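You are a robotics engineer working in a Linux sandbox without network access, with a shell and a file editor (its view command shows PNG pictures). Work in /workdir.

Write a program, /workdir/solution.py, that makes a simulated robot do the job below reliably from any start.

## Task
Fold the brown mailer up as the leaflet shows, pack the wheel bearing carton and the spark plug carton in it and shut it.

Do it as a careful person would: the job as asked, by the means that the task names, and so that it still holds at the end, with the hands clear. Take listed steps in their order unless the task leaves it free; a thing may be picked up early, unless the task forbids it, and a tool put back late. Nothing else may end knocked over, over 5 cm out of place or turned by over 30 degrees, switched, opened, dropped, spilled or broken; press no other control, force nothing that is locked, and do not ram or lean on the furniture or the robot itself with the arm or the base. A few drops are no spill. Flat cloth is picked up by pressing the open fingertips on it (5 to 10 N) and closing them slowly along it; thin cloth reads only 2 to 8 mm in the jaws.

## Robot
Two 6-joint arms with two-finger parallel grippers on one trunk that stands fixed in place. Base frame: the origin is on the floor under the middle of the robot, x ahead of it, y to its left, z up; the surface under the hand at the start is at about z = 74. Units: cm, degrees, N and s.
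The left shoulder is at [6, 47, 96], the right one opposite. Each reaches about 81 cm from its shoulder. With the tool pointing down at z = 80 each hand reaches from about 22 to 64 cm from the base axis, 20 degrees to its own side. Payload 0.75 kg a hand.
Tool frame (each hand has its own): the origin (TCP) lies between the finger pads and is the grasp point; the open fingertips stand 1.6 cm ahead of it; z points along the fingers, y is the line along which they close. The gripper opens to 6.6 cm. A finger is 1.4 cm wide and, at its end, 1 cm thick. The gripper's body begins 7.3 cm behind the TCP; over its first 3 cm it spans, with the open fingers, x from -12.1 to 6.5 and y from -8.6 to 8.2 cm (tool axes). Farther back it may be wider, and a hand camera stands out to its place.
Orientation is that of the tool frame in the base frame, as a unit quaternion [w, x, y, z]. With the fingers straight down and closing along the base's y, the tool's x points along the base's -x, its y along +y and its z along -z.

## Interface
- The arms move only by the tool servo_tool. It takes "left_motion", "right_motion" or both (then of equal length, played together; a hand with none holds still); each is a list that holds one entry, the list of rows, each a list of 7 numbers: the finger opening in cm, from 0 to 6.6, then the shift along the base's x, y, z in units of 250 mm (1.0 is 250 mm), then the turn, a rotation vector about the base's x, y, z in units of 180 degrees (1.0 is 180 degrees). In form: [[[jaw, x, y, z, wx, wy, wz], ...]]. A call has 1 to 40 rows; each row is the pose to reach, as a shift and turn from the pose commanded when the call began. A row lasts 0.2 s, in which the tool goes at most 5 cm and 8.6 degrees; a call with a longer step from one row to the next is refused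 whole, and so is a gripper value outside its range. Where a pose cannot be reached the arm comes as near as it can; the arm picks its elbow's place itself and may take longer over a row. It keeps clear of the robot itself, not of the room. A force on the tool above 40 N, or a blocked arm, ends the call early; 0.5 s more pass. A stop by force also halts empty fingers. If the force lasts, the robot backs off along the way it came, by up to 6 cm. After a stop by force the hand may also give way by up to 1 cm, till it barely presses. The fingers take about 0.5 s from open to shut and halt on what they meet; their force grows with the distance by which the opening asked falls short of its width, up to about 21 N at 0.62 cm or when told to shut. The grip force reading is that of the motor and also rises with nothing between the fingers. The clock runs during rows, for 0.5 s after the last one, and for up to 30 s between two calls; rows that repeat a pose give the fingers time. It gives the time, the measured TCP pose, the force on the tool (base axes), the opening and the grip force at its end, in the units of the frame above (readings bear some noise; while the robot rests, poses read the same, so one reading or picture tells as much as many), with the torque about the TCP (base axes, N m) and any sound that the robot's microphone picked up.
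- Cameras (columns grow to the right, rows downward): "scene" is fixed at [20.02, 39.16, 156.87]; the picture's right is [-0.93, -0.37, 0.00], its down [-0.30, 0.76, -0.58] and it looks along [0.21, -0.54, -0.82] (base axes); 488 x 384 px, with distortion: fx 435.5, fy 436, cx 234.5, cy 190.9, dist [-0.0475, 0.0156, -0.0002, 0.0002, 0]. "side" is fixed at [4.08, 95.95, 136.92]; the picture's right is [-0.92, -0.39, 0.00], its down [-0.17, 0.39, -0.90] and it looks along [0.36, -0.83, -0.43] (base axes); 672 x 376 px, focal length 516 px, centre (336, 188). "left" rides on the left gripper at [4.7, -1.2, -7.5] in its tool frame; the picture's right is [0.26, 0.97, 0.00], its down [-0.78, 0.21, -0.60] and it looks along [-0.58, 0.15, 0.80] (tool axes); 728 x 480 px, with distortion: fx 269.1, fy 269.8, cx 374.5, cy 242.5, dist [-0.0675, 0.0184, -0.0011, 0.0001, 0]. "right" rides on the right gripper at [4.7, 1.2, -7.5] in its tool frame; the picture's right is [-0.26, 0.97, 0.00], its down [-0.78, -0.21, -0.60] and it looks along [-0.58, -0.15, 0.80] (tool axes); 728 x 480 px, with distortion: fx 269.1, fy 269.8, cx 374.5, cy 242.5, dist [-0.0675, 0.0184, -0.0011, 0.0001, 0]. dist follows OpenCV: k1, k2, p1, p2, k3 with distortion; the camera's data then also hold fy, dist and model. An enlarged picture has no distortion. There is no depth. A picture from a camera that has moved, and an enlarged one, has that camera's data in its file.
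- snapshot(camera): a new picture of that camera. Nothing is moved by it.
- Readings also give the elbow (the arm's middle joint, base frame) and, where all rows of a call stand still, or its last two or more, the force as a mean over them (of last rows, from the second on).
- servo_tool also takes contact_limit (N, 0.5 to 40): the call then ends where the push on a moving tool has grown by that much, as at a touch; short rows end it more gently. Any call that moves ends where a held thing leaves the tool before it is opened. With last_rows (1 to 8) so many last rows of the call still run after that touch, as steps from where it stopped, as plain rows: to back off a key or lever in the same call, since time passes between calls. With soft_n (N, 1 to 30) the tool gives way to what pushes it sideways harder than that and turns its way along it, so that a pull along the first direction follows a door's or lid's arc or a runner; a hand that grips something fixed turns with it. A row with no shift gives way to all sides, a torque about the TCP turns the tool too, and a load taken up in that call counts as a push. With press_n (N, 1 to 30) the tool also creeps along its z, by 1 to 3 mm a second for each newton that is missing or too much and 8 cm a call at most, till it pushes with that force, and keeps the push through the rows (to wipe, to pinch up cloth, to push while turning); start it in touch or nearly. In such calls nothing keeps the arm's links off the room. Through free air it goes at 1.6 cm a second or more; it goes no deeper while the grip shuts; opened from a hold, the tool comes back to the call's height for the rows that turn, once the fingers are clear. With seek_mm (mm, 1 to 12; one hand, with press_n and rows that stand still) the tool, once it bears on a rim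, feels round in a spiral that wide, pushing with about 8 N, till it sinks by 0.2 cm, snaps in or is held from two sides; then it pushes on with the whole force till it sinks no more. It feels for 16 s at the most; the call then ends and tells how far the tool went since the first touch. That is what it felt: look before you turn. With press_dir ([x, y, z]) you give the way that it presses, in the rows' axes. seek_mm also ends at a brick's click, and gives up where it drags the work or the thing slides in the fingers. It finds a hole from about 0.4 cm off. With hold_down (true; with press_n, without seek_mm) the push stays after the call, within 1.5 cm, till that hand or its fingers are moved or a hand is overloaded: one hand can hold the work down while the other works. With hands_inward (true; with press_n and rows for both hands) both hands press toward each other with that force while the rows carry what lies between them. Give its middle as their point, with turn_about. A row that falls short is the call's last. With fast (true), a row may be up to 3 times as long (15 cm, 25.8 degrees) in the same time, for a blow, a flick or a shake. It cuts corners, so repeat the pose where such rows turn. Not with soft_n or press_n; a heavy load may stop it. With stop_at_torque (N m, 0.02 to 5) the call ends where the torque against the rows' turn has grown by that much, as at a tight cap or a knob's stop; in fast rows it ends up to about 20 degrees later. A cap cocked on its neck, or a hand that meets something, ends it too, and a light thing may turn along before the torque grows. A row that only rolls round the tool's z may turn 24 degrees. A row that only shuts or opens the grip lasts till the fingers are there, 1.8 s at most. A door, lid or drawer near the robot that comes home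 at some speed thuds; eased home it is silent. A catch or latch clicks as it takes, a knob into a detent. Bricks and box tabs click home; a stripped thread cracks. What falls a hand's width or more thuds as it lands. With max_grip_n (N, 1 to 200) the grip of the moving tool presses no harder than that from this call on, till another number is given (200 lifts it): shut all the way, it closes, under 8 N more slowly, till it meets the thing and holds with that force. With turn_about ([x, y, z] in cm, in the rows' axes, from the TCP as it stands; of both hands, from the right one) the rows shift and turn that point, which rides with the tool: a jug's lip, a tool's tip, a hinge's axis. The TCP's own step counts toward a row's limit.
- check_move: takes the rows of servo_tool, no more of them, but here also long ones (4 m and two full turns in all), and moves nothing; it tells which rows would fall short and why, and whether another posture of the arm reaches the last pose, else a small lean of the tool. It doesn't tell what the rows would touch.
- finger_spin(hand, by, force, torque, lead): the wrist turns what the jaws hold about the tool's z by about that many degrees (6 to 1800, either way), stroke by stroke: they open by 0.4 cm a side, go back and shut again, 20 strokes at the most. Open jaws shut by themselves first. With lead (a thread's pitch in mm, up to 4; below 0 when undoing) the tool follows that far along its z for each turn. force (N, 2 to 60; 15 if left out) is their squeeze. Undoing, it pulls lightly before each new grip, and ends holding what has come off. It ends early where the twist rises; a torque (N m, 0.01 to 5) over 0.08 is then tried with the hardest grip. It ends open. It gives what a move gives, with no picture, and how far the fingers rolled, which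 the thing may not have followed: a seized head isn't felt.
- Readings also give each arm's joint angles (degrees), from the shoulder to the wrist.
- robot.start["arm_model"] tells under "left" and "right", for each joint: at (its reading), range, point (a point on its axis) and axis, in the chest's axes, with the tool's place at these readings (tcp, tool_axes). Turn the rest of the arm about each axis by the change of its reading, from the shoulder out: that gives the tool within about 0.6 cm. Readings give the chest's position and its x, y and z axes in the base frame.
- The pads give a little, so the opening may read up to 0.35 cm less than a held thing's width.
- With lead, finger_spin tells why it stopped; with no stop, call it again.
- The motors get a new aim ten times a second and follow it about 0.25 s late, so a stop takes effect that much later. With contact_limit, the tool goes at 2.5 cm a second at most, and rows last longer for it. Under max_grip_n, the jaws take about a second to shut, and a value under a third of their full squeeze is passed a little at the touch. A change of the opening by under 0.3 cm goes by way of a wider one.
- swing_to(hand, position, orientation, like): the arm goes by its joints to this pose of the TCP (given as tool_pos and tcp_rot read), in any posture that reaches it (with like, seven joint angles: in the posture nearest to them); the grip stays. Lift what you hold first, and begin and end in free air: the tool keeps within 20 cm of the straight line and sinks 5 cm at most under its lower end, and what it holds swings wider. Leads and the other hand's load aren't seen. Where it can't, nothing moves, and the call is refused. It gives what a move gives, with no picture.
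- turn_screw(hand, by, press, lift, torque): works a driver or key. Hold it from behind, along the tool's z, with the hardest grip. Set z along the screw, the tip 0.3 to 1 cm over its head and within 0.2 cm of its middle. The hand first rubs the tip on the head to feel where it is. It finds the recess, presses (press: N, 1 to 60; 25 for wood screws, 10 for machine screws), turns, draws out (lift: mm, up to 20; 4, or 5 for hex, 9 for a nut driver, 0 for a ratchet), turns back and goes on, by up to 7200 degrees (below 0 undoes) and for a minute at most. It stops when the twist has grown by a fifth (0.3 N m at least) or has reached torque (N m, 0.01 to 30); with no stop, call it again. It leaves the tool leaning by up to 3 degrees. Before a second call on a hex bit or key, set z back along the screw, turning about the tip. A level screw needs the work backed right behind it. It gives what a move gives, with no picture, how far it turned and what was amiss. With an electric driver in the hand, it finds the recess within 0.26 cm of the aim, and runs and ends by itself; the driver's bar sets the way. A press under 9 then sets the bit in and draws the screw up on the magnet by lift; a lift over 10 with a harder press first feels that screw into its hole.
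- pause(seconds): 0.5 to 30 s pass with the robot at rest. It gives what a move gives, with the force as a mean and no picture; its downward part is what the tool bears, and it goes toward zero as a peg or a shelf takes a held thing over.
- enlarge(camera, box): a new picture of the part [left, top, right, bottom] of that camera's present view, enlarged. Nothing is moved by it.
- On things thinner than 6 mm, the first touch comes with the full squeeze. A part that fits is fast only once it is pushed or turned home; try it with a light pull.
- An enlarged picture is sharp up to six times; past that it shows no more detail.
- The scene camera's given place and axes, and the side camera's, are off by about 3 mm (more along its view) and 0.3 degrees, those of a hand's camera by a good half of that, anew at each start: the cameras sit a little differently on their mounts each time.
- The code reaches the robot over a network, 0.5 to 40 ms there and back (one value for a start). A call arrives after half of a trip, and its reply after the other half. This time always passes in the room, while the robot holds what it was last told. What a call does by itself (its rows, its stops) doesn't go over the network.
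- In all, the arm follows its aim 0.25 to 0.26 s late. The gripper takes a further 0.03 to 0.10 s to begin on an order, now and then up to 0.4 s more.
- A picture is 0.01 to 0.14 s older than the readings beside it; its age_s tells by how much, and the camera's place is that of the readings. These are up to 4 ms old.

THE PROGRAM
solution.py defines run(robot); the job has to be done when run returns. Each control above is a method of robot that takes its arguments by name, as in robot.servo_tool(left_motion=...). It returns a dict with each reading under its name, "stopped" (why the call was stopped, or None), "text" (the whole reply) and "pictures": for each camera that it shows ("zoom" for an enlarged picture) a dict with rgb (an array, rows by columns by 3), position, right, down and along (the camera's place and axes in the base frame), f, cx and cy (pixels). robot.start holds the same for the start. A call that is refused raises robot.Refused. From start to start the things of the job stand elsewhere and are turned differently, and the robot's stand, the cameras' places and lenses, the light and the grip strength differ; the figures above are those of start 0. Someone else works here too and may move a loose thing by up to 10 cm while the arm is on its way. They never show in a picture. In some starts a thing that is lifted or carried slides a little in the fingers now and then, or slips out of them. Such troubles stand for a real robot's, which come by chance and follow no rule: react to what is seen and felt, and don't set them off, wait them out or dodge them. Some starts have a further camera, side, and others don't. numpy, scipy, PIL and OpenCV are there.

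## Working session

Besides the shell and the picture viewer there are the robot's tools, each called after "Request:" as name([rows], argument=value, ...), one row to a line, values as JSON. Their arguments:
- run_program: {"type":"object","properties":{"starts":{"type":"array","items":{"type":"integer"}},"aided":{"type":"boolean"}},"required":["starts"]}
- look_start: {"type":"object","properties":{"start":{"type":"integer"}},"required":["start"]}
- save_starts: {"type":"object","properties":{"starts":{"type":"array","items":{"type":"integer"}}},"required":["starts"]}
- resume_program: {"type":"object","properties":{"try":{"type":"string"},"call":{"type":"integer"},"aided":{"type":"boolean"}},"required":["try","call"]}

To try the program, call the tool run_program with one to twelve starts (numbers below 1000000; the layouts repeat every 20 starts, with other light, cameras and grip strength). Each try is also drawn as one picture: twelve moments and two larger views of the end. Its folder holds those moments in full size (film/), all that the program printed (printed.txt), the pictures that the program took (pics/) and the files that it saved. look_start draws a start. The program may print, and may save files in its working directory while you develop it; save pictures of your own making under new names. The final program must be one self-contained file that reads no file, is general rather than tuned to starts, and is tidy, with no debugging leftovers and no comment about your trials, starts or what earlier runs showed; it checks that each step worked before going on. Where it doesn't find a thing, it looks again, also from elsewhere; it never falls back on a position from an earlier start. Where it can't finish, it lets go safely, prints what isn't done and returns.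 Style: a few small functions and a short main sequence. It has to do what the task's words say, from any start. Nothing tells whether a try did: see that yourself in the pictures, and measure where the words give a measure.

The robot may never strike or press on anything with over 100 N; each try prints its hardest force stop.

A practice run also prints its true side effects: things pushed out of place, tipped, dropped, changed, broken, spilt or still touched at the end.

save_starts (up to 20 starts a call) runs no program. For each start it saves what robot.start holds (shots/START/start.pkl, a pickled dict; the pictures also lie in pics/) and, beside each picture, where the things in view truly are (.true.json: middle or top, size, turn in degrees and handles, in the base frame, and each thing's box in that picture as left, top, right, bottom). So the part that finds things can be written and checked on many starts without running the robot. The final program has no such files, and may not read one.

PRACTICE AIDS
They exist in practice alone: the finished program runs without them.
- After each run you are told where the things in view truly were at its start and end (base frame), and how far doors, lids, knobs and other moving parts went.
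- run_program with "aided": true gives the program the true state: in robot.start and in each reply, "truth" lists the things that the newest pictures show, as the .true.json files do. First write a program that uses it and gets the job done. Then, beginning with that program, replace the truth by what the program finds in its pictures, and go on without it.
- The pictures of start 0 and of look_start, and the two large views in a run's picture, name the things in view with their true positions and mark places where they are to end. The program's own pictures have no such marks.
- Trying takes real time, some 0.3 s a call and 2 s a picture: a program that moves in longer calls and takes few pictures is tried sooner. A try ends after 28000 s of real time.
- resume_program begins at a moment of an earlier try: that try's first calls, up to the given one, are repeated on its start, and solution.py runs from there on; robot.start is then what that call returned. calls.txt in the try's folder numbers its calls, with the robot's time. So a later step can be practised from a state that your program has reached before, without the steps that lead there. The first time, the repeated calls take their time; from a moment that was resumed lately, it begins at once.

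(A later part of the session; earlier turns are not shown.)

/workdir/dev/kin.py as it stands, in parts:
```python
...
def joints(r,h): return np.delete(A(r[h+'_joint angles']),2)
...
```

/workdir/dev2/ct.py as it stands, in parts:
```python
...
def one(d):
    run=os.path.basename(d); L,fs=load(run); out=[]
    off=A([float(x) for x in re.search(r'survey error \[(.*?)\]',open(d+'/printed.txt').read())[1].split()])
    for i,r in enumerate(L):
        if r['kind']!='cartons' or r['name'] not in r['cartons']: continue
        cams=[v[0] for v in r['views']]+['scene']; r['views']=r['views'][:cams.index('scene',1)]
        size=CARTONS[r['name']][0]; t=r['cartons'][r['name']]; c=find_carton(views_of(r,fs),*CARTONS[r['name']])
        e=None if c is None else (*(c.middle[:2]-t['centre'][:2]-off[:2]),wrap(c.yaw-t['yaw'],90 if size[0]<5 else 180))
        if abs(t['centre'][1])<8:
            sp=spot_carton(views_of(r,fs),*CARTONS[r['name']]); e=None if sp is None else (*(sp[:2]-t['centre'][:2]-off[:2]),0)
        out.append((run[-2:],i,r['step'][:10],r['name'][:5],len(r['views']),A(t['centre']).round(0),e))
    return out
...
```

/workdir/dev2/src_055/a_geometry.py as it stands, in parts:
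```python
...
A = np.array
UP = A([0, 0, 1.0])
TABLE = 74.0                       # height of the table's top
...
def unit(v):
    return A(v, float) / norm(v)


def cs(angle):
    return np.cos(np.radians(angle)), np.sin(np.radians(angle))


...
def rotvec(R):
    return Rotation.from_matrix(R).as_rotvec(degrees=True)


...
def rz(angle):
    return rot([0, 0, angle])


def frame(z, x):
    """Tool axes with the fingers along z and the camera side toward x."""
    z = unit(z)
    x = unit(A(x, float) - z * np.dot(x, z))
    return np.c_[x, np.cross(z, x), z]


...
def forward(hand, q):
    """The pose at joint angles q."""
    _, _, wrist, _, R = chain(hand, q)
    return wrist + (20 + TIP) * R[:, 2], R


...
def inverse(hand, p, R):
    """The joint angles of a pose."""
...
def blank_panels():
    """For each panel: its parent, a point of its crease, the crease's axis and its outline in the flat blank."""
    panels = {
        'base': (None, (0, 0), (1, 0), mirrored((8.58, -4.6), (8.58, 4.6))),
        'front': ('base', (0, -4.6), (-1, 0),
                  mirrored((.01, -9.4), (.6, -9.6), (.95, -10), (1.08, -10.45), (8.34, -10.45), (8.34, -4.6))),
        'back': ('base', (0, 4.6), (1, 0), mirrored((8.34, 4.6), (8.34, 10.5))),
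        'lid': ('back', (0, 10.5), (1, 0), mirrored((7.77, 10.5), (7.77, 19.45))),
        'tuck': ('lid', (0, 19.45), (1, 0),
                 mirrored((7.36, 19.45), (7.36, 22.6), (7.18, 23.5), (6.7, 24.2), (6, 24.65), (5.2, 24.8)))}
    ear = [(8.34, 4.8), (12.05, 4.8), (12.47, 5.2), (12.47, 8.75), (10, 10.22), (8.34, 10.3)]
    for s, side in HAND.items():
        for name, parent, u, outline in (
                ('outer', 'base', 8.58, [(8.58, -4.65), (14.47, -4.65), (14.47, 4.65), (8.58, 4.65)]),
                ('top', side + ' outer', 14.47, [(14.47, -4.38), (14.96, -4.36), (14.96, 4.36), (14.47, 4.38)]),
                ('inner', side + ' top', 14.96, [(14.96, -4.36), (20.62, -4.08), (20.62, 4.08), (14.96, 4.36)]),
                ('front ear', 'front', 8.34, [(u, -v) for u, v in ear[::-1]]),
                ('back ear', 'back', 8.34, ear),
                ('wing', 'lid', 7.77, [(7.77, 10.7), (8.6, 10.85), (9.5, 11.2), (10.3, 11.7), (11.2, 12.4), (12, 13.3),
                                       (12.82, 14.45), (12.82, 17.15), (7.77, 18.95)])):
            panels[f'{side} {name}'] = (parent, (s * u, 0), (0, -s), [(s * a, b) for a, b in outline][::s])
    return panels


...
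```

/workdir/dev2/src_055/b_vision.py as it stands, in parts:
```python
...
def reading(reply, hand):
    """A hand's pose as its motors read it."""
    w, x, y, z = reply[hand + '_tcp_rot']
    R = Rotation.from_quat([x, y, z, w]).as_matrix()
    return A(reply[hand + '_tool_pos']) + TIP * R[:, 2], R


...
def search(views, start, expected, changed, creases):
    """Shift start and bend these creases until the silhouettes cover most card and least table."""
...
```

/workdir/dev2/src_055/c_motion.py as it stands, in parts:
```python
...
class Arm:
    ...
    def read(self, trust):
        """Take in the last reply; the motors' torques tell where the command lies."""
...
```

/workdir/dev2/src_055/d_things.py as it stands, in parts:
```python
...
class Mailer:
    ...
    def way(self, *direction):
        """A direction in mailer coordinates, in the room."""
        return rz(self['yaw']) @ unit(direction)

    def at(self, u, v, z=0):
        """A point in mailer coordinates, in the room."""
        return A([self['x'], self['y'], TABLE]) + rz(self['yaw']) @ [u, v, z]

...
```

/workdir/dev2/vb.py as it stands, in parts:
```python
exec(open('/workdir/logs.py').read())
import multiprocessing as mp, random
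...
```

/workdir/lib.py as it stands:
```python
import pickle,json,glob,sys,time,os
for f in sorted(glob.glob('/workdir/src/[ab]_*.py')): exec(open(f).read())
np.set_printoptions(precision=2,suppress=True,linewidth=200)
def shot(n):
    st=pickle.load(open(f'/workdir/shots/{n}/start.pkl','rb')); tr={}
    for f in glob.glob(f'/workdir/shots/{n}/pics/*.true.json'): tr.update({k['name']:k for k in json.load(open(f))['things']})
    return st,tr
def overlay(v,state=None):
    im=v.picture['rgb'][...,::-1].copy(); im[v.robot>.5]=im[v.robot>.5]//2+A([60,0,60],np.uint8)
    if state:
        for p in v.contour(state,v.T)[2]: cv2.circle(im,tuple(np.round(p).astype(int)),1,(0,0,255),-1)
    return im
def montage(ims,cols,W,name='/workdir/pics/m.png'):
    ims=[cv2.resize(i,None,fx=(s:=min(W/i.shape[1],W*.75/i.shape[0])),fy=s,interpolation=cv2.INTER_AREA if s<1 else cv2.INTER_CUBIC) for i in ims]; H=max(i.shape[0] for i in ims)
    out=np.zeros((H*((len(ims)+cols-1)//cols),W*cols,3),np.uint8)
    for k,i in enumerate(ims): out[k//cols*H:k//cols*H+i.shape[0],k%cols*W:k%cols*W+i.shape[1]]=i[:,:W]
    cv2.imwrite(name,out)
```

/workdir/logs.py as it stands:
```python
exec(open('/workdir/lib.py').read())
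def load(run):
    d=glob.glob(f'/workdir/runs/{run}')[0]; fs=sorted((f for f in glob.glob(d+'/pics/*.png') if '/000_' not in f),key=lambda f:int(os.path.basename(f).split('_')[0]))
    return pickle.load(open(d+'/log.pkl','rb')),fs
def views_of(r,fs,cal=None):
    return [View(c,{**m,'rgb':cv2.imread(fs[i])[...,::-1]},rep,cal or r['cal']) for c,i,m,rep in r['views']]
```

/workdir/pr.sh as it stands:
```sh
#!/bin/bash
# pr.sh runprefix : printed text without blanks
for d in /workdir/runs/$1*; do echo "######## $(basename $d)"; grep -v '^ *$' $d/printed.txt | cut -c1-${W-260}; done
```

View /workdir/pics/m.png

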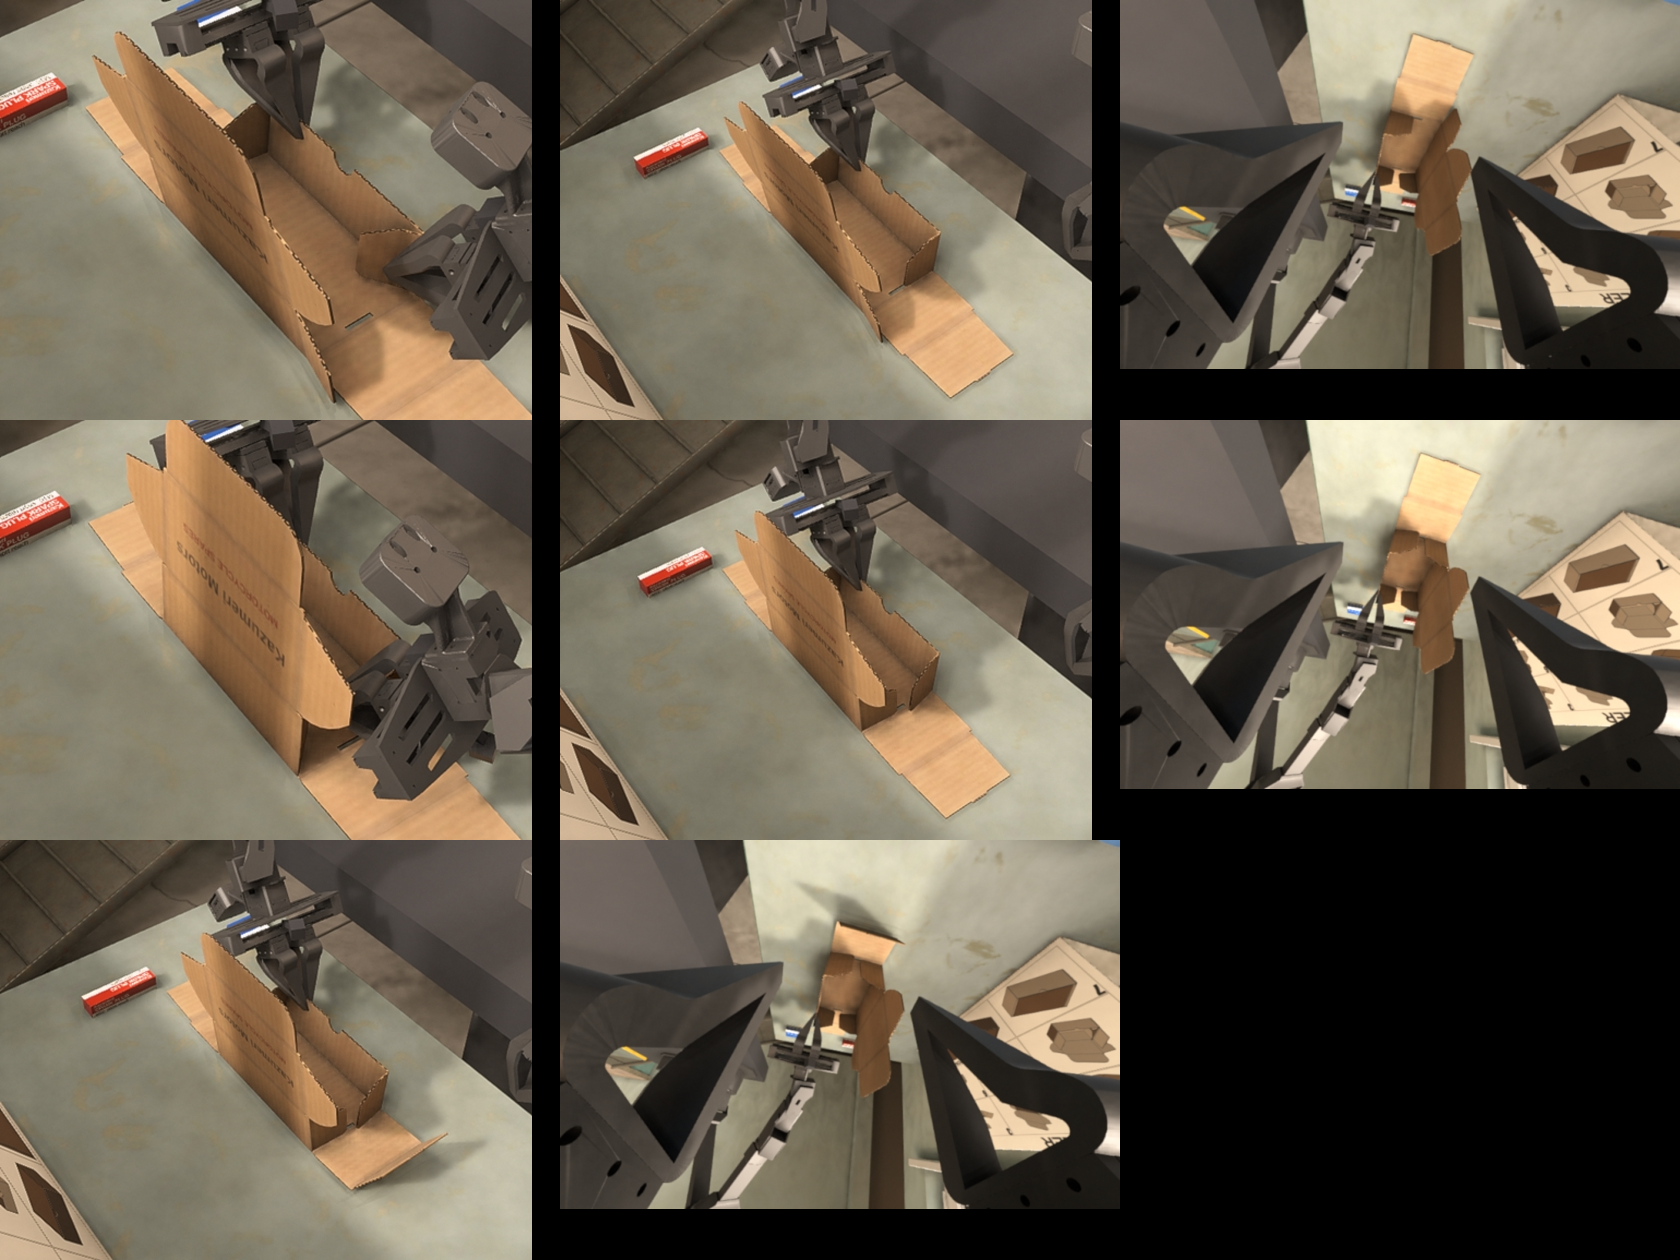

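```bash
cd /workdir && ls dev2; for d in runs/052_start2[15] runs/052_start30 runs/052_start38; do echo $d; grep -A4 'fold_ear' $d/printed.txt | grep -E '=====|\.ear' | cut -c1-130; done | head -40; cat > /tmp/a.py <<'E'
exec(open('/workdir/logs.py').read())
import re
for d in sorted(glob.glob('/workdir/runs/05[48]*')):
    log=pickle.load(open(d+'/log.pkl','rb')); txt=[l for l in open(d+'/printed.txt') if '.ear' in l]
    out=[]; pk=[r for r in log if r.get('tag')=='ear']
    for s,side in ((1,'right'),(-1,'left')):
        o=side[0]
        for f in (-1,1):
            rs=[r for r in log if r['step']==f'fold_ear[{s}, {f}]' and 'true' in r]
            for r in rs[-2:]:
                o+=' %3.0f/%-3.0f'%(r['true'][side+' front ear'],r['true'][side+' back ear'])
                if r['kind']=='peek': o+='(%s)'%re.search(side[0]+r'(\d\.\d)',txt[[id(x) for x in pk].index(id(r))].split('[')[1])[1]
        out.append(o)
    print(os.path.basename(d)[9:],' | '.join(out))
E
python3 /tmp/a.py
```

```text
aided.py
b_vision_old.txt
crops.py
cshow.py
ct.py
dry.py
et.py
et2.py
force.py
hooks.py
noside.py
ns.py
probe.py
src_054
src_055
stop.py
vb.py
vc.py
vs.py
vt.py
x_hook.py
runs/052_start21
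===== 6 fold_ear[1, -1] call 301 t451
===== 7 fold_ear[1, 1] call 326 t501
===== 8 fold_ear[-1, -1] call 338 t534
===== 9 fold_ear[-1, 1] call 374 t600
===== 10 raise_side[-1] call 386 t634
===== 11 roll_side[-1] call 399 t669
runs/052_start25
===== 6 fold_ear[1, -1] call 241 t383
===== 7 fold_ear[1, 1] call 267 t434
===== 8 fold_ear[-1, -1] call 279 t467
===== 9 fold_ear[-1, 1] call 312 t530
===== 10 raise_side[-1] call 324 t564
===== 11 roll_side[-1] call 337 t599
runs/052_start30
===== 6 fold_ear[1, -1] call 391 t552
===== 7 fold_ear[1, 1] call 417 t602
===== 8 fold_ear[-1, -1] call 429 t636
===== 9 fold_ear[-1, 1] call 463 t699
===== 10 raise_side[-1] call 475 t733
===== 11 roll_side[-1] call 488 t768
runs/052_start38
===== 6 fold_ear[1, -1] call 223 t369
===== 7 fold_ear[1, 1] call 250 t421
===== 8 fold_ear[-1, -1] call 262 t454
===== 9 fold_ear[-1, 1] call 295 t518
===== 10 raise_side[-1] call 307 t552
===== 11 roll_side[-1] call 320 t587
41 r 150/-13(0.2)  91/-14  91/139(0.2)  91/85  | l 138/-13(0.3)  84/-15  84/135(0.3)  84/83 
43 r 149/-13(0.4)  90/-13  90/138(0.2)  90/84  | l 145/-13(0.3)  88/-13  88/139(0.2)  88/82 
44 r 155/-13(0.2)  93/-13  93/136(0.1)  93/81  | l 150/-13(0.2)  90/-13  90/140(0.1)  90/85 
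45 r 149/-13(0.2)  89/-14  89/139(0.3)  89/85  | l 145/-13(0.3)  87/-13  87/147(0.3)  86/89 
47 r 150/-13(0.1)  91/-13  91/127(0.3)  91/77  | l 145/-13(0.3)  87/-12  87/139(0.2)  87/82 
48 r 152/-13(0.3)  91/-15  91/146(0.1)  91/89  | l 145/-13(0.4)  87/-14  92/142(1.1)  87/86 
49 r 156/-11(0.2)  93/-11  93/138(0.2)  93/85  | l 145/-11(0.3)  87/-11  87/144(0.1)  87/86 
51 r 153/-13(0.3)  91/-14  91/142(0.1)  91/86  | l 143/-13(0.2)  87/-14  87/140(0.2)  86/85 
52 r 148/-13(0.2)  88/-12  88/144(0.1)  88/87  | l 138/-13(0.4)  84/-13  84/141(0.1)  82/86 
53 r 147/-13(0.3)  88/-14  88/141(0.2)  88/86  | l 143/-13(0.2)  87/-14  88/129(1.2)  85/80 
55 r 150/-11(0.5)  90/-12  90/140(0.1)  90/86  | l 138/-11(0.2)  84/-11  84/137(0.1)  84/82 
56 r 152/-13(0.3)  91/-12  91/143(0.2)  91/86  | l 144/-13(0.2)  86/-13  86/139(0.2)  86/83 
60 r 146/-14(0.1)  87/-12  87/139(0.2)  87/84  | l 147/-14(0.1)  87/-13  87/142(0.1)  87/86 
61 r 140/-14(0.2)  86/-14  86/138(0.2)  86/83  | l 148/-14(0.2)  88/-14  88/137(0.3)  88/84 
62 r 148/-13(0.3)  88/-10  88/143(0.1)  88/88  | l 144/-13(0.2)  87/-13  86/144(0.2)  86/88 
66 r 151/-13(0.2)  90/-13  90/143(0.3)  90/87  | l 142/-13(0.2)  86/-14  86/131(0.2)  86/81 
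70 r 146/-12(0.2)  88/-12  88/138(0.1)  88/82  | l 141/-12(0.2)  85/-12  85/136(0.2)  85/82 
71 r 152/-13(0.3)  91/-15  91/138(0.2)  91/84  | l 146/-13(0.2)  87/-14  87/139(0.1)  87/84 
73 r 140/-12(0.4)  85/-12  85/139(0.2)  85/84  | l 146/-12(0.3)  88/-12  90/136(1.3)  75/84 
74 r 150/-12(0.3)  89/-13  89/139(0.2)  89/85  | l 140/-12(0.2)  85/-13  85/140(0.2)  85/85 
75 r 151/-12(0.4)  90/-12  90/138(0.1)  90/83  | l 147/-12(0.1)  89/-12  91/130(1.2)  89/80 
77 r 146/-13(0.2)  88/-13  88/138(0.2)  88/82  | l 146/-13(0.3)  87/-14  87/140(0.1)  87/84 
78 r 146/-13(0.4)  88/-13  88/137(0.1)  88/82  | l 153/-13(0.2)  92/-13  92/138(0.2)  92/82 
79 r | l
```

```bash
cd /workdir && cat > /tmp/a.py <<'E'
exec(open('/workdir/logs.py').read())
ims=[]
for d in sorted(glob.glob('/workdir/runs/05[48]*')):
    log,fs=load(os.path.basename(d))
    for i,r in enumerate(log):
        if r.get('tag')=='ear' and r['step']=='fold_ear[-1, 1]':
            b=log[i-1]; t=r['true']; v=views_of(r,fs)[0]
            p,R=forward('left',v.joints['left']+r['cal']['left'])
            f=b['found']; loc=(p-[f['x'],f['y'],TABLE])@rz(f['yaw']); lt=(p-[t['x'],t['y'],TABLE])@rz(t['yaw'])
            F=A(r['views'][0][3]['left_force'])@rz(f['yaw'])
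            print(d[-2:],'back %.0f>%.0f>%.0f'%(b['true']['back'],t['back'],log[i+1]['true']['back']),'moved',A([t[k]-b['true'][k] for k in ('x','y','yaw')]),'tip',loc,'F',F.round(),'be',round(t['left back ear']),'lw',round(t['left wing']),'lid',round(t['lid']))
            if d[-2:] in('48','53','73','75','74','78'): ims.append(v.picture['rgb'][...,::-1].copy())
montage(ims,3,600)
E
python3 /tmp/a.py
```

```text
41 back 80>82>82 moved [ 0.05 -0.06 -0.53] tip [-7.06  2.79  2.62] F [-11.  -8.   5.] be 135 lw -1 lid -1
43 back 82>80>78 moved [-0.01  0.01  0.1 ] tip [-7.01  2.88  2.77] F [-10.  -7.   5.] be 139 lw -1 lid 0
44 back 83>80>78 moved [0.01 0.05 0.3 ] tip [-6.88  2.73  2.68] F [-10.  -7.   5.] be 140 lw -1 lid 0
45 back 80>78>78 moved [ 0.    0.03 -0.1 ] tip [-6.8   2.99  2.94] F [-9. -8.  7.] be 147 lw -1 lid 0
47 back 82>80>80 moved [-0.04  0.02 -0.07] tip [-6.89  2.74  2.81] F [-9. -7.  5.] be 139 lw -1 lid 0
48 back 80>88>86 moved [ 0.28 -0.29 -1.49] tip [-5.88  2.28  3.24] F [-9. -7.  5.] be 142 lw -1 lid 0
49 back 81>81>80 moved [0.01 0.04 0.01] tip [-6.83  2.79  2.71] F [-10.  -8.   6.] be 144 lw -1 lid 0
51 back 81>80>79 moved [ 0.01  0.01 -0.15] tip [-6.97  2.87  2.61] F [-10.  -8.   6.] be 140 lw -1 lid 0
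52 back 80>80>80 moved [ 0.01  0.01 -0.08] tip [-6.75  2.8   2.66] F [-10.  -8.   6.] be 141 lw -1 lid 0
53 back 79>87>87 moved [ 0.42 -0.38 -2.45] tip [-5.9   2.35  3.42] F [-9. -8.  6.] be 129 lw 0 lid 0
55 back 79>80>80 moved [-0.01  0.01 -0.06] tip [-6.87  2.83  2.81] F [-9. -7.  5.] be 137 lw -1 lid 0
56 back 80>81>80 moved [-0.   -0.08 -0.26] tip [-6.95  2.94  2.59] F [-10.  -8.   6.] be 139 lw -1 lid 0
60 back 81>80>80 moved [-0.01  0.05  0.23] tip [-6.84  2.84  2.71] F [-10.  -8.   5.] be 142 lw 0 lid 0
61 back 81>83>83 moved [ 0.04 -0.05 -0.2 ] tip [-6.84  2.7   2.51] F [-10.  -8.   5.] be 137 lw -1 lid 0
62 back 80>80>80 moved [ 0.02 -0.01 -0.23] tip [-6.82  2.91  2.68] F [-8. -7.  5.] be 144 lw -1 lid 0
66 back 79>81>81 moved [ 0.02 -0.04 -0.34] tip [-6.93  2.83  2.57] F [-9. -7.  6.] be 131 lw -1 lid 0
70 back 80>80>80 moved [-0.01  0.   -0.06] tip [-6.91  2.92  2.69] F [-9. -7.  5.] be 136 lw -1 lid -1
71 back 81>81>80 moved [ 0.01 -0.   -0.11] tip [-6.91  2.85  2.68] F [-10.  -9.   5.] be 139 lw -1 lid 0
73 back 79>91>84 moved [ 0.33 -0.3  -2.11] tip [-5.9   2.28  3.37] F [-10.  -7.   6.] be 136 lw -1 lid 0
74 back 82>78>77 moved [ 0.01  0.04 -0.01] tip [-6.78  2.98  2.48] F [-10.  -8.   6.] be 140 lw -1 lid 0
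75 back 78>90>90 moved [ 0.4  -0.36 -2.39] tip [-5.97  2.08  3.26] F [-9. -7.  6.] be 130 lw -1 lid 0
77 back 81>79>78 moved [-0.02  0.02  0.13] tip [-6.83  2.79  2.82] F [-10.  -8.   6.] be 140 lw -1 lid 0
78 back 81>81>79 moved [-0.01  0.02  0.03] tip [-6.98  2.7   2.78] F [-10.  -8.   6.] be 138 lw -1 lid 0
```

View /workdir/pics/m.png

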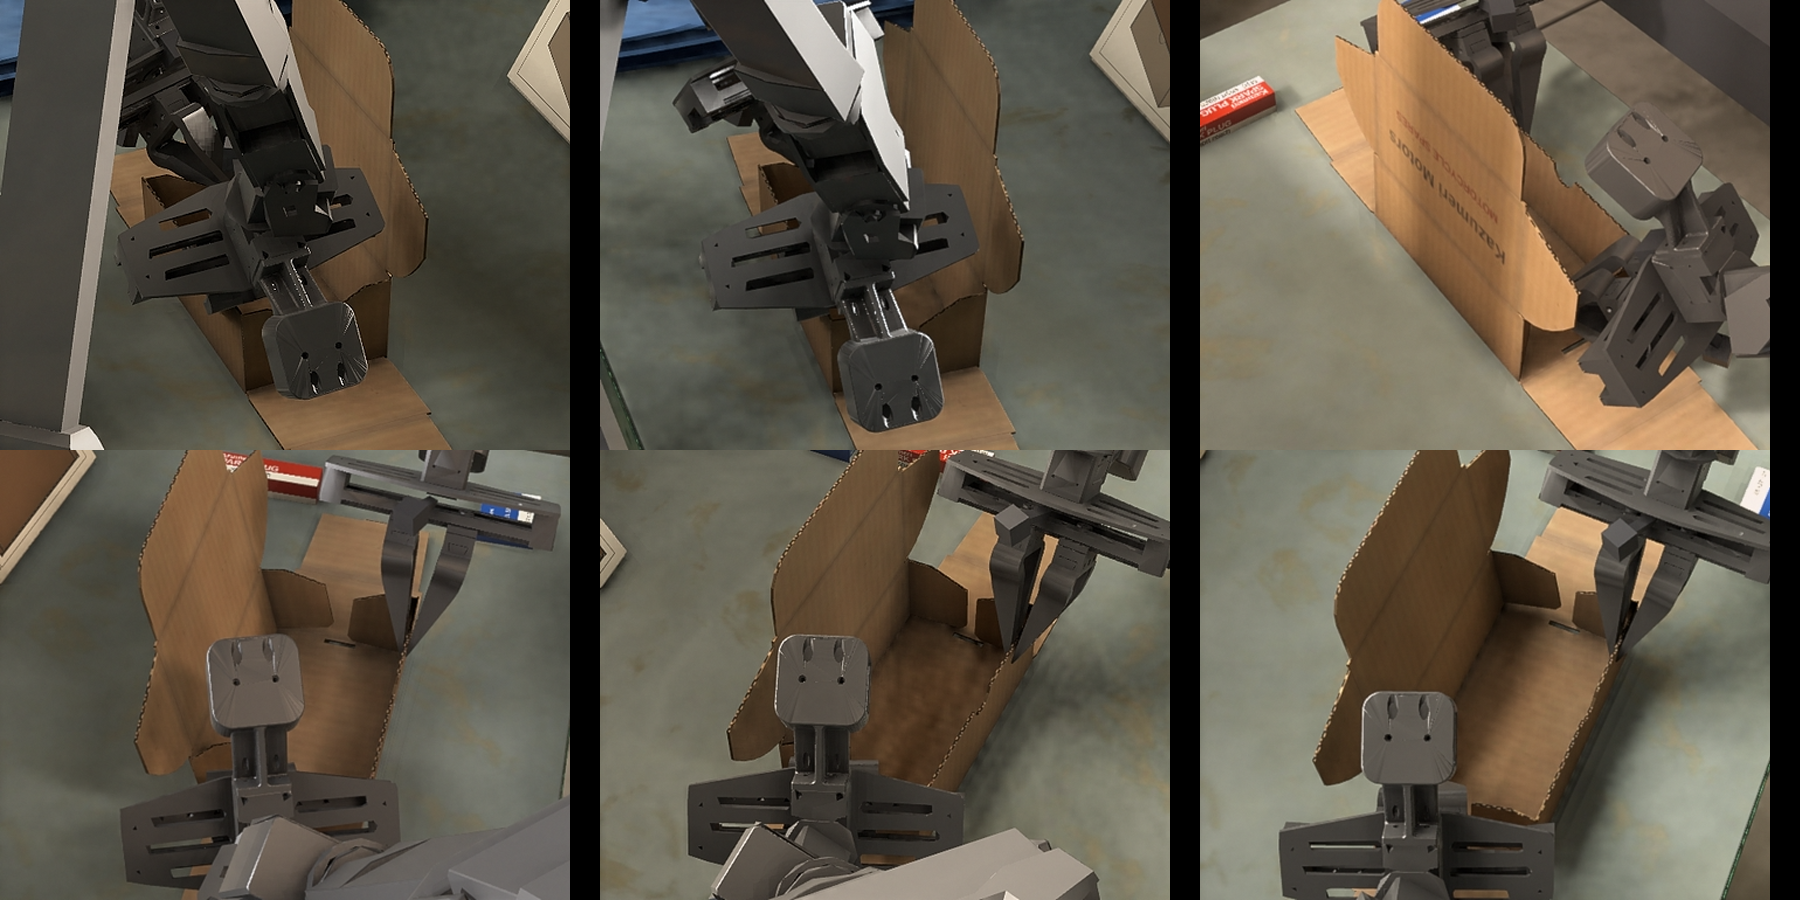

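```bash
cd /workdir && ls runs/058_start73 | head -30; sed -n 284,296p runs/058_start73/calls.txt | cut -c1-330; cat > /tmp/a.py <<'E'
exec(open('/workdir/logs.py').read())
for d in sorted(glob.glob('/workdir/runs/05[48]*')):
    log,fs=load(os.path.basename(d))
    for i,r in enumerate(log):
        if r.get('tag')=='ear' and r['step']=='fold_ear[-1, 1]':
            rep=r['views'][0][3]
            print(d[-2:],A(rep['left_joint angles']),A(rep['left_elbow']),A(rep['left_torque']),r['cal']['left'])
E
python3 /tmp/a.py
```

```text
calls.txt
film
film.png
log.pkl
mark1.pkl
mark10.pkl
mark2.pkl
mark3.pkl
mark4.pkl
mark5.pkl
mark6.pkl
mark7.pkl
mark8.pkl
mark9.pkl
pics
printed.txt
solution.py
284 555.4 s snapshot
285 558.0 s snapshot
286 559.9 s servo_tool
287 562.0 s servo_tool
288 563.6 s servo_tool
289 568.0 s servo_tool
290 568.0 s enlarge
291 583.6 s pause
292 585.9 s servo_tool
293 588.0 s servo_tool
294 590.2 s servo_tool
295 590.3 s enlarge
296 590.4 s snapshot
41 [  45.    40.4    0.   106.9  126.8   25.6 -150.6] [ 23.11  30.3  115.  ] [-0.29 -0.01 -0.06] [-0.73 -0.13 -0.04  2.57 -0.22  2.84]
43 [  43.3   39.8    0.   107.4  134.5   25.3 -151.3] [ 23.45  30.8  115.07] [-0.31 -0.02 -0.08] [ 1.03  0.41 -0.28 -3.21  0.29  1.77]
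44 [  44.6   40.4    0.   106.6  129.6   25.9 -145.2] [ 23.11  30.02 115.09] [-0.31  0.   -0.16] [-0.08 -0.05  0.21  0.12 -0.31 -2.92]
45 [  42.9   40.5    0.   105.6  129.7   26.6 -149. ] [ 23.84  30.77 115.  ] [-0.3  -0.01 -0.05] [ 1.14 -0.15  0.36 -1.73 -1.36  1.68]
47 [  45.3   39.7    0.   107.5  131.6   23.5 -144.8] [ 22.66  30.03 115.59] [-0.29 -0.02 -0.14] [-0.56  0.22  0.05 -0.1   2.08 -4.66]
48 [  46.5   40.3    0.   106.   127.6   26.9 -145.8] [ 22.51  29.81 115.02] [-0.32  0.03 -0.09] [-0.88 -0.13  0.04  2.37 -1.77 -2.77]
49 [  45.    40.2    0.   107.3  131.7   27.9 -149. ] [ 22.99  29.81 114.72] [-0.29  0.01 -0.09] [-0.2   0.08 -0.17  0.4  -2.26 -1.29]
51 [  45.3   40.7    0.   106.6  127.5   26.6 -150. ] [ 22.92  29.7  114.74] [-0.33  0.03 -0.08] [-1.1  -0.19  0.3   2.51 -0.84  1.46]
52 [  44.5   40.2    0.   107.3  133.9   26.3 -151.4] [ 23.17  30.2  115.3 ] [-0.32 -0.01 -0.05] [ 0.32 -0.13  0.3  -0.88 -0.9   0.83]
53 [  46.4   39.2    0.   106.8  131.6   23.6 -151.3] [ 22.11  30.19 115.14] [-0.36  0.   -0.11] [-0.54  0.34 -0.03  0.09  1.26  1.56]
55 [  44.5   39.3    0.   108.5  134.3   25.6 -157.4] [ 23.17  30.52 115.33] [-0.34 -0.01 -0.07] [ 0.15  0.41 -0.48 -1.56  0.02  6.96]
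56 [  42.9   39.9    0.   107.6  133.4   25.6 -151.2] [ 23.4   30.6  115.29] [-0.4  -0.03 -0.06] [ 1.    0.37 -0.12 -3.21  0.45  2.31]
60 [  44.    40.6    0.   106.2  130.1   27.9 -146.4] [ 23.4   30.24 115.24] [-0.37 -0.03 -0.08] [ 0.29  0.01  0.08 -0.99 -2.32 -1.2 ]
61 [  45.6   40.5    0.   106.9  127.9   25.1 -151.6] [ 22.98  30.01 115.12] [-0.31  0.02 -0.03] [-0.8  -0.13  0.05  2.54 -0.23  2.97]
62 [  44.2   40.3    0.   107.1  130.2   27.8 -143.6] [ 23.01  30.36 114.84] [-0.25 -0.03 -0.1 ] [ 0.05  0.07 -0.14  0.69 -1.96 -5.71]
66 [  44.2   39.8    0.   107.7  131.7   27.3 -154.7] [ 22.93  30.39 115.21] [-0.34  0.   -0.18] [ 0.32  0.36 -0.    0.33 -1.41  4.55]
70 [  44.    40.2    0.   106.3  131.4   25.1 -146.3] [ 23.17  30.45 115.09] [-0.28  0.01 -0.07] [ 0.22  0.24  0.46 -0.86  0.51 -2.85]
71 [  45.3   40.5    0.   106.9  127.7   26.9 -150.1] [ 22.74  29.86 114.96] [-0.37  0.06 -0.1 ] [-1.2  -0.26  0.41  2.58 -0.88  1.43]
73 [  46.1   39.5    0.   106.4  130.5   24.  -151. ] [ 22.32  29.93 115.43] [-0.35  0.05 -0.07] [-0.63  0.45 -0.1   0.12  1.3   1.81]
74 [  44.3   40.3    0.   106.3  133.6   26.  -147.6] [ 23.34  30.42 115.23] [-0.32 -0.02 -0.1 ] [ 0.33  0.2   0.73 -2.16 -0.56 -2.03]
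75 [  45.7   39.2    0.   107.4  132.4   24.8 -155.8] [ 22.69  30.   115.57] [-0.36  0.01 -0.09] [ 0.08  0.26 -0.34 -1.46  0.09  6.56]
77 [  45.6   40.7    0.   106.3  128.5   25.6 -147.7] [ 22.9   29.56 115.06] [-0.28  0.02 -0.08] [-0.92 -0.48  0.56  3.17 -0.38 -1.87]
78 [  44.5   40.1    0.   107.6  130.5   26.4 -146.6] [ 23.11  30.41 114.89] [-0.35 -0.04 -0.05] [-0.19 -0.12 -0.12  0.42 -0.61 -2.89]
```

```bash
cd /workdir && grep -rh 'joints allow a turn' runs/*/printed.txt | cut -c1-500 | sort | uniq -c | sort -rn | head -5; python3 - <<'E'
import pickle
s=pickle.load(open('/workdir/shots/1000/start.pkl','rb'))
for j in s['arm_model']['left']['joints'] if 'joints' in s['arm_model']['left'] else s['arm_model']['left']: print(j)
E
for n in 054_start48 054_start53 058_start73 058_start75 058_start74 058_start78 058_start70; do c=$(grep '===== 9' runs/$n/printed.txt | head -1| awk '{print $6}'); echo $n $(sed -n "$c,$((c+9))p" runs/$n/calls.txt | awk '{if(p)printf "%.1f%s ", $2-p,substr($4,1,2); p=$2}'); done
```

```text
     12   TEXT t3 ["left joints allow a turn about the tool's z of: [170.0, -170.0]"]
      6   TEXT t6 ["right joints allow a turn about the tool's z of: [170.0, -170.0]"]
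      5   TEXT t5 ["right joints allow a turn about the tool's z of: [170.0, -170.0]"]
      1 right joints allow a turn about the tool's z of: [280.0, -60.0]
      1 left joints allow a turn about the tool's z of: [220.0, -120.0]
at
range
point
axis
slides
tcp
tool_axes
054_start48 1.9se 2.2se 1.5se 4.4se 0.0en 0.1en 15.6pa 2.2se 2.1se
054_start53 1.8se 2.2se 1.5se 4.3se 0.1en 0.1en 15.6pa 2.1se 2.2se
058_start73 1.9se 2.1se 1.6se 4.4se 0.0en 15.6pa 2.3se 2.1se 2.2se
058_start75 1.9se 2.1se 1.5se 4.4se 0.0en 15.6pa 2.1se 2.2se 2.2se
058_start74 1.8se 2.2se 1.5se 4.3se 0.1en 15.6pa 2.1se 2.1se 2.2se
058_start78 1.9se 2.1se 1.6se 4.3se 0.1en 15.6pa 2.2se 2.1se 2.2se
058_start70 1.9se 2.1se 1.6se 4.3se 0.1en 15.6pa 2.1se 2.1se 2.2se
```

```bash
cd /workdir && cat > /tmp/a.py <<'E'
exec(open('/workdir/logs.py').read())
def bulge(R, direction=UP): return .6 * abs(direction @ R[:, 0]) + .9 * abs(direction @ R[:, 1])
for d in sorted(glob.glob('/workdir/runs/05[48]*')):
    log,fs=load(os.path.basename(d))
    for i,r in enumerate(log):
        if r.get('tag')=='ear' and r['step']=='fold_ear[-1, 1]':
            m=pickle.load(open(d+'/mark9.pkl','rb')); st=m['box']['state']; h=m['arms'][-1]['height']
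            s,f,angle=-1,1,153; way=lambda *a: rz(st['yaw'])@unit(a); at=lambda *a:A([st['x'],st['y'],TABLE])+rz(st['yaw'])@a
            lean, radius, z = (np.interp(angle, (30, 110), ends) for ends in ((0, 22), (3.1, 2.2), (1.9, 2.8)))
            R, (c, n) = frame(rz(-s * lean) @ way(-s, 0, -np.interp(angle, (0, 70), (1, .76))), -UP), cs(angle)
            behind = way(s * n, f * c, 0); p=at(s * (8.34 + radius * c), f * (4.6 - radius * n), z) + behind * (bulge(R, behind) + .03)
            rep=r['views'][0][3]; q=inverse('left',*reading(rep,'left'))+r['cal']['left']; p1,R1=forward('left',q)
            print(d[-2:],q-inverse('left',p-h*UP,R),'dp',(p1+h*UP-p)@rz(st['yaw']),'dR',rotvec(R1@R.T)@rz(st['yaw']),A(rep['left_force']),'yaw%.1f'%st['yaw'])
E
python3 /tmp/a.py
```

```text
41 [-0.2   0.    0.22 -0.5  -0.19  0.7 ] dp [-0.27 -0.01 -0.21] dR [-0.5   0.32  0.29] [-7.3 10.9  5.3] yaw-91.1
43 [-0.06 -0.17  0.5   1.62  0.04 -1.31] dp [-0.23  0.08  0.01] dR [ 0.12 -0.05  0.61] [-6.9 10.4  5.1] yaw-91.0
44 [-0.05 -0.09  0.15 -0.47 -0.07  0.53] dp [-0.1  -0.07 -0.04] dR [-0.27  0.13  0.01] [-7.1 10.4  5.4] yaw-91.1
45 [-0.02 -0.24 -0.14 -0.11 -0.48 -0.13] dp [-0.02  0.19  0.19] dR [0.42 0.26 0.06] [-7.5  8.9  7.1] yaw-91.5
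47 [ 0.04 -0.39  0.4   0.29 -0.13  0.03] dp [-0.1  -0.07  0.15] dR [-0.14 -0.    0.28] [-7.2  9.5  5.2] yaw-90.9
48 [ 1.09 -0.28 -0.54 -0.29 -0.35 -0.12] dp [ 0.9  -0.52  0.47] dR [ 0.78 -0.11 -1.26] [-6.9  9.2  5. ] yaw-90.8
49 [ 0.04  0.03  0.18  0.81  0.11 -0.94] dp [-0.05 -0.01 -0.05] dR [0.24 0.01 0.04] [-7.8  9.8  6.3] yaw-90.8
51 [-0.14 -0.03  0.21  0.32 -0.   -0.3 ] dp [-0.18  0.06 -0.07] dR [-0.03  0.09  0.23] [-8.1 10.6  5.9] yaw-91.1
52 [ 0.1   0.14 -0.14  0.14 -0.22 -0.  ] dp [ 0.03 -0.   -0.11] dR [-0.07  0.16  0.11] [-7.5 10.   5.6] yaw-90.2
53 [ 1.17 -0.69 -0.41  0.12 -0.72 -0.07] dp [ 0.89 -0.45  0.73] dR [ 0.77 -0.15 -0.82] [-7.4  9.5  5.6] yaw-90.7
55 [-0.04 -0.21  0.11 -0.16 -0.24  0.26] dp [-0.09  0.03  0.07] dR [-0.08  0.13  0.16] [-6.9  8.7  4.9] yaw-90.3
56 [-0.22 -0.04  0.07 -0.09 -0.04  0.16] dp [-0.17  0.13 -0.01] dR [-0.1   0.04  0.26] [-8.1 10.5  5.9] yaw-91.0
60 [-0.11  0.12 -0.03 -0.09  0.11  0.15] dp [-0.05  0.04 -0.08] dR [-0.14 -0.04  0.07] [-7.7 10.1  4.6] yaw-91.2
61 [ 0.2   0.13 -0.09 -0.3  -0.74  0.32] dp [-0.06 -0.1  -0.29] dR [-0.17  0.73  0.05] [-7.6 10.2  5.3] yaw-90.9
62 [-0.06  0.23 -0.06  0.65  0.12 -0.49] dp [-0.03  0.1  -0.11] dR [ 0.01 -0.1   0.26] [-7.   8.6  5.2] yaw-90.9
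66 [-0.11  0.01  0.17  0.2   0.03 -0.16] dp [-0.15  0.03 -0.09] dR [-0.09  0.07  0.17] [-6.6  8.7  6.4] yaw-90.7
70 [ 0.01 -0.16  0.26  1.28 -0.14 -1.02] dp [-0.12  0.11  0.06] dR [ 0.2  -0.01  0.51] [-6.9  9.6  5.5] yaw-91.2
71 [-0.36  0.03 -0.   -1.18  0.36  0.9 ] dp [-0.13  0.05 -0.02] dR [-0.24 -0.11 -0.24] [-8.6 10.1  5.1] yaw-90.6
73 [ 1.11 -0.65 -0.28  0.03 -0.32 -0.29] dp [ 0.89 -0.53  0.72] dR [ 0.87 -0.28 -1.13] [-7.2  9.7  6.5] yaw-90.8
74 [-0.01 -0.01 -0.34 -0.36 -0.59  0.6 ] dp [0.01 0.18 0.02] dR [-0.08  0.26  0.3 ] [-8.3 10.2  5.5] yaw-90.9
75 [ 1.37 -0.64 -0.09  0.32 -0.83 -0.25] dp [ 0.81 -0.72  0.48] dR [ 0.56  0.2  -0.91] [-7.1  9.2  5.7] yaw-90.8
77 [ 0.09 -0.22  0.25  0.69 -0.14 -0.58] dp [-0.05 -0.02  0.09] dR [0.15 0.05 0.19] [-8.2  9.9  5.5] yaw-90.7
78 [ 0.03 -0.18  0.56  1.01  0.   -0.94] dp [-0.2  -0.1  -0.07] dR [0.04 0.14 0.25] [-7.5  9.7  5.5] yaw-91.0
```

```bash
cd /workdir && for d in runs/058_*; do echo "## $d"; grep -v '^ *$' $d/printed.txt | awk '/^=====/{s=$2; next} /heard: click/{next} /^[A-Za-z]|TEXT/{print s":"$0}' | grep -v 'row 3 (.* hand): the held thing left the tool; the commanded pose is now the measured one.\]' | cut -c1-150 | head -8; done 2>&1 | grep -v 'packed and shut' | grep -v -E 'start7[39]|^10:|not found' | head -50; W=170 ./pr.sh 058_start66 | sed -n '/===== 14/,/===== 16/p'
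```

```text
## runs/058_start60
1:set aside wheel bearing carton: the carton is not in the fingers
4:raise front: the right wing crease stands at 0 degrees
## runs/058_start61
11:roll side -1: the tab has not clicked home
## runs/058_start62
## runs/058_start66
4:  TEXT t278 ["right hand out of reach, approached as far as the arm can: row 6 (row 6: the arm would meet the robot's body; short by 0.7 cm and 0.0 
14:pack wheel bearing carton: stopped in row 3 (right hand): the held thing left the tool; the commanded pose is now the measured one
14:  TEXT t900 ['stopped in row 16 (right hand): the held thing left the tool; the commanded pose is now the measured one']
14:pack wheel bearing carton: stopped in row 16 (right hand): the held thing left the tool; the commanded pose is now the measured one
## runs/058_start70
## runs/058_start71
4:  TEXT t239 ["right hand out of reach, approached as far as the arm can: row 5 (row 5: the arm would meet the robot's body; short by 0.5 cm and 0.0 
## runs/058_start74
4:  TEXT t246 ["right hand out of reach, approached as far as the arm can: row 5 (row 5: the arm would meet the robot's body; short by 0.7 cm and 0.0 
4:  TEXT t246 ["right hand out of reach, approached as far as the arm can: row 2 (row 2: the arm would meet the robot's body; short by 1.1 cm and 0.0 
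## runs/058_start75
## runs/058_start77
## runs/058_start78
1:Not done: set aside wheel bearing carton, set aside spark plug carton, align 0.8, raise front, raise back, fold ear 1 -1, fold ear 1 1, fold ear -1 
===== 14 pack['wheel bearing carton'] call 429 t841
  look a93 t854 [] x=38.0 !Rwin=62
  carton wheel [ 27.9  -26.88] err [-0.47  0.22] 0 z 74.8 
  carton spark [ 46.95 -26.83] err [-0.32  0.17] 0 z 75.0 
  carton wheel [ 27.9  -26.98] err [-0.47  0.12] 0 z 74.8 
  # gripped wheel bearing carton 4.32
  TEXT t870 ['stopped in row 3 (right hand): the held thing left the tool; the commanded pose is now the measured one']
pack wheel bearing carton: stopped in row 3 (right hand): the held thing left the tool; the commanded pose is now the measured one
  look a94 t880 [] Ltop=88 Rwin=56 
===== 14 pack['wheel bearing carton'] call 462 t880
  carton wheel [ 28.05 -26.67] err [-0.42  0.24] 0 z 74.8 
  carton spark [ 46.93 -26.83] err [-0.34  0.17] 0 z 75.0 
  carton wheel [ 28.07 -26.82] err [-0.4   0.09] -1 z 74.8 
  # gripped wheel bearing carton 4.25
  TEXT t900 ['stopped in row 16 (right hand): the held thing left the tool; the commanded pose is now the measured one']
pack wheel bearing carton: stopped in row 16 (right hand): the held thing left the tool; the commanded pose is now the measured one
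  look a95 t909 [] Lbe=79 Rfe=82 !Rfe=89 !Lbe=89
===== 14 pack['wheel bearing carton'] call 487 t909
  carton wheel [ 31.05 -25.22] err [-0.22  0.09] 1 z 74.8 
  carton spark [ 46.95 -26.83] err [-0.32  0.17] 0 z 75.0 
  carton wheel [ 31.   -25.33] err [-0.27 -0.03] 0 z 74.8 
  # gripped wheel bearing carton 4.22
  look a90 t929 [r0.1/10N/j4.2]  !Rfe=89
  .placed t940 [r0.1/20N/j4.8] Rfe=89 Rwin=62 
  look a95 t950 [] Lfe=86 Rfe=82 !Rfe=89 !Lbe=89
===== 15 pack['spark plug carton'] call 521 t950
  carton wheel None [37.4, -2.9, 75.0]
  carton spark [ 46.93 -26.88] err [-0.34  0.12] -1 z 75.0 
  carton spark [ 46.88 -27.05] err [-0.39 -0.04] 0 z 75.0 
  # gripped spark plug carton 2.1
  look a91 t969 [r0.2/12N/j2.1]  !Rfe=89
  .placed t980 [r0.1/18N/j2.7] Rfe=89 Lbe=89 
  look a95 t987 [] Lbe=78 Rfe=82 !Rfe=89 !Lbe=89
===== 16 fold_tuck[-1] call 553 t987
```

```bash
cd /workdir && W=190 ./pr.sh 058_start60 | grep -B8 -A5 'force on' ; W=150 ./pr.sh 058_start60 | sed -n '/===== 4/,/===== 5/p' | head -50;  W=170 ./pr.sh 058_start61 | sed -n '/===== 11/,/===== 12/p'
```

```text
===== 10 raise_side[-1] call 436 t790
  look a84 t828 [r0.8/13N/j0.1] Lout=44 !Rbe=84
===== 11 roll_side[-1] call 450 t828
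  .pushed t840 [l0.3/16N/j0.0 r0.8/13N/j0.1] back=92 Lwin=6 Rbe=84 Ltop=6 x=37.2 
  .released t849 [l0.2/15N/j0.0 r0.8/13N/j0.1] Lwin=2 
  look a92 t855 [r0.8/13N/j0.1] Linn=4 Rbe=91 x=38.0 !Rbe=84
  .before t863 [l0.1/6N/j0.0 r0.8/11N/j0.1] Rbe=84 x=37.3 
  .down 12 t879 [l1.1/22N/j0.7 r0.8/13N/j0.1] back=81 Linn=94 Lout=90 Ltop=86 
  TEXT t886 ['heard: click', 'stopped in row 11 (left hand): the force on the tool passed its limit at 40 N (the readings are from after the stop); the commanded pose is now the measured one
  .down 20 t886 [l0.0/5N/j0.6 r0.8/3N/j0.1] x=37.6 
  look a81 t895 [r0.8/1N/j0.1] Linn=90 Lwin=7 Rbe=91 x=38.2 !Rbe=84
===== 12 raise_side[1] call 482 t895
  look a88 t912 []  !Rbe=84
  look a93 t925 [l0.1/5N/j3.0]  
===== 4 raise_front[] call 131 t175
  look a92 t175 [l0.1/8N/j0.0 r0.2/7N/j0.0]  
  look a90 t178 [l0.9/11N/j0.0 r0.2/8N/j0.0]  
  look a90 t186 [l1.2/22N/j0.0 r0.2/7N/j0.0] x=36.0 
  look a90 t203 [l1.2/14N/j0.0 r0.4/7N/j6.6] y=-0.6 
  look a90 t219 [l1.2/12N/j0.0 r0.3/7N/j6.6]  
  look a90 t235 [l1.2/13N/j0.0 r0.3/7N/j6.6] x=36.3 
  look a90 t251 [l1.2/11N/j0.0 r0.2/8N/j6.6]  
  look a90 t267 [l1.2/11N/j0.0 r0.2/8N/j6.6]  
  look a90 t283 [l1.2/11N/j0.0 r0.3/9N/j6.6]  
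  look a90 t300 [l1.2/11N/j0.0 r0.2/7N/j6.6] y=-0.9 
  look a90 t316 [l1.2/10N/j0.0 r0.2/7N/j6.6]  
raise front: the right wing crease stands at 0 degrees
  look a96 t338 [] x=36.0 yaw=-87 
===== 4 raise_front[] call 237 t338
  look a95 t338 []  
  look a94 t343 [l0.6/11N/j0.0]  
  look a94 t348 [l1.3/22N/j0.0] x=36.4 
  look a90 t364 [l1.3/14N/j0.0 r0.2/8N/j6.6] Rwin=41 y=-1.3 
  look a94 t371 [l0.2/5N/j0.0 r0.2/8N/j6.6]  
  look a95 t404 [l0.2/7N/j0.0] front=11 
  look a94 t407 [l0.1/11N/j0.0]  
  .pinched t428 [l1.3/10N/j0.0 r0.4/7N/j0.2] front=65 y=-1.8 yaw=-85 
  .top t434 [l0.5/12N/j0.0 r0.9/19N/j0.2] Rfe=-5 front=141 x=36.0 y=-2.1 yaw=-92 
  look a96 t466 [] front=84 Rfe=-1 x=36.5 y=-1.7 yaw=-85 
===== 5 raise_back[] call 306 t466
===== 11 roll_side[-1] call 334 t654
  .pushed t666 [l0.2/16N/j0.0 r0.7/10N/j0.1] Rfe=85 Linn=1 Ltop=6 back=92 Rbe=83 Lout=45 Lwin=5 
  .released t674 [l0.1/17N/j0.0 r0.7/11N/j0.1]  
  look a84 t680 [r0.7/10N/j0.1] Lout=50 Ltop=-14 Linn=10 Lwin=1 Rfe=90 Rbe=90 x=38.1 !Rbe=82
  .before t689 [l0.1/6N/j0.0 r0.7/10N/j0.1] Rfe=85 Linn=1 Ltop=6 Rbe=82 
  .down 12 t704 [l1.2/16N/j0.7 r0.7/10N/j0.1] Linn=98 back=80 Ltop=82 Lout=90 yaw=-92 
  .down 20 t711 [l1.8/32N/j0.6 r0.7/11N/j0.1]  
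  .top pressed t718 [l1.5/22N/j0.0 r0.7/10N/j0.1] x=38.4 
  .top pressed t722 [l1.5/23N/j0.0 r0.7/9N/j0.1] Linn=94 
  look a83 t731 [r0.7/10N/j0.1] Ltop=90 Rfe=90 Rbe=91 y=-4.4 !Rbe=82
roll side -1: the tab has not clicked home
  look a91 t748 []  !Rbe=82
===== 11 roll_side[-1] call 384 t748
  look a87 t763 [r0.2/5N/j3.0]  !Rbe=82
  look a84 t775 [r0.8/14N/j0.1] x=37.5 y=-3.8 !Rbe=82
  .pushed t788 [l0.2/15N/j0.0 r0.8/13N/j0.1] Rfe=85 Linn=98 Ltop=81 back=91 Rbe=82 Lwin=9 y=-3.4 yaw=-90 
  .released t797 [l0.1/15N/j0.0 r0.8/11N/j0.1]  
  look a89 t803 [r0.8/10N/j0.1] Ltop=90 Linn=90 Lwin=4 Rfe=90 Rbe=92 y=-3.7 !Rbe=82
  .before t812 [l0.6/10N/j5.5 r0.8/11N/j0.1] Rfe=85 Linn=98 Ltop=81 Rbe=82 y=-3.3 
  TEXT t822 ['heard: click']
  .down 12 t822 [l1.2/16N/j0.7 r0.8/13N/j0.1] Linn=91 Ltop=90 
  look a92 t831 [r0.8/12N/j0.1] Rfe=90 Rbe=92 x=37.8 y=-3.9 !Rbe=82
===== 12 raise_side[1] call 425 t831
```

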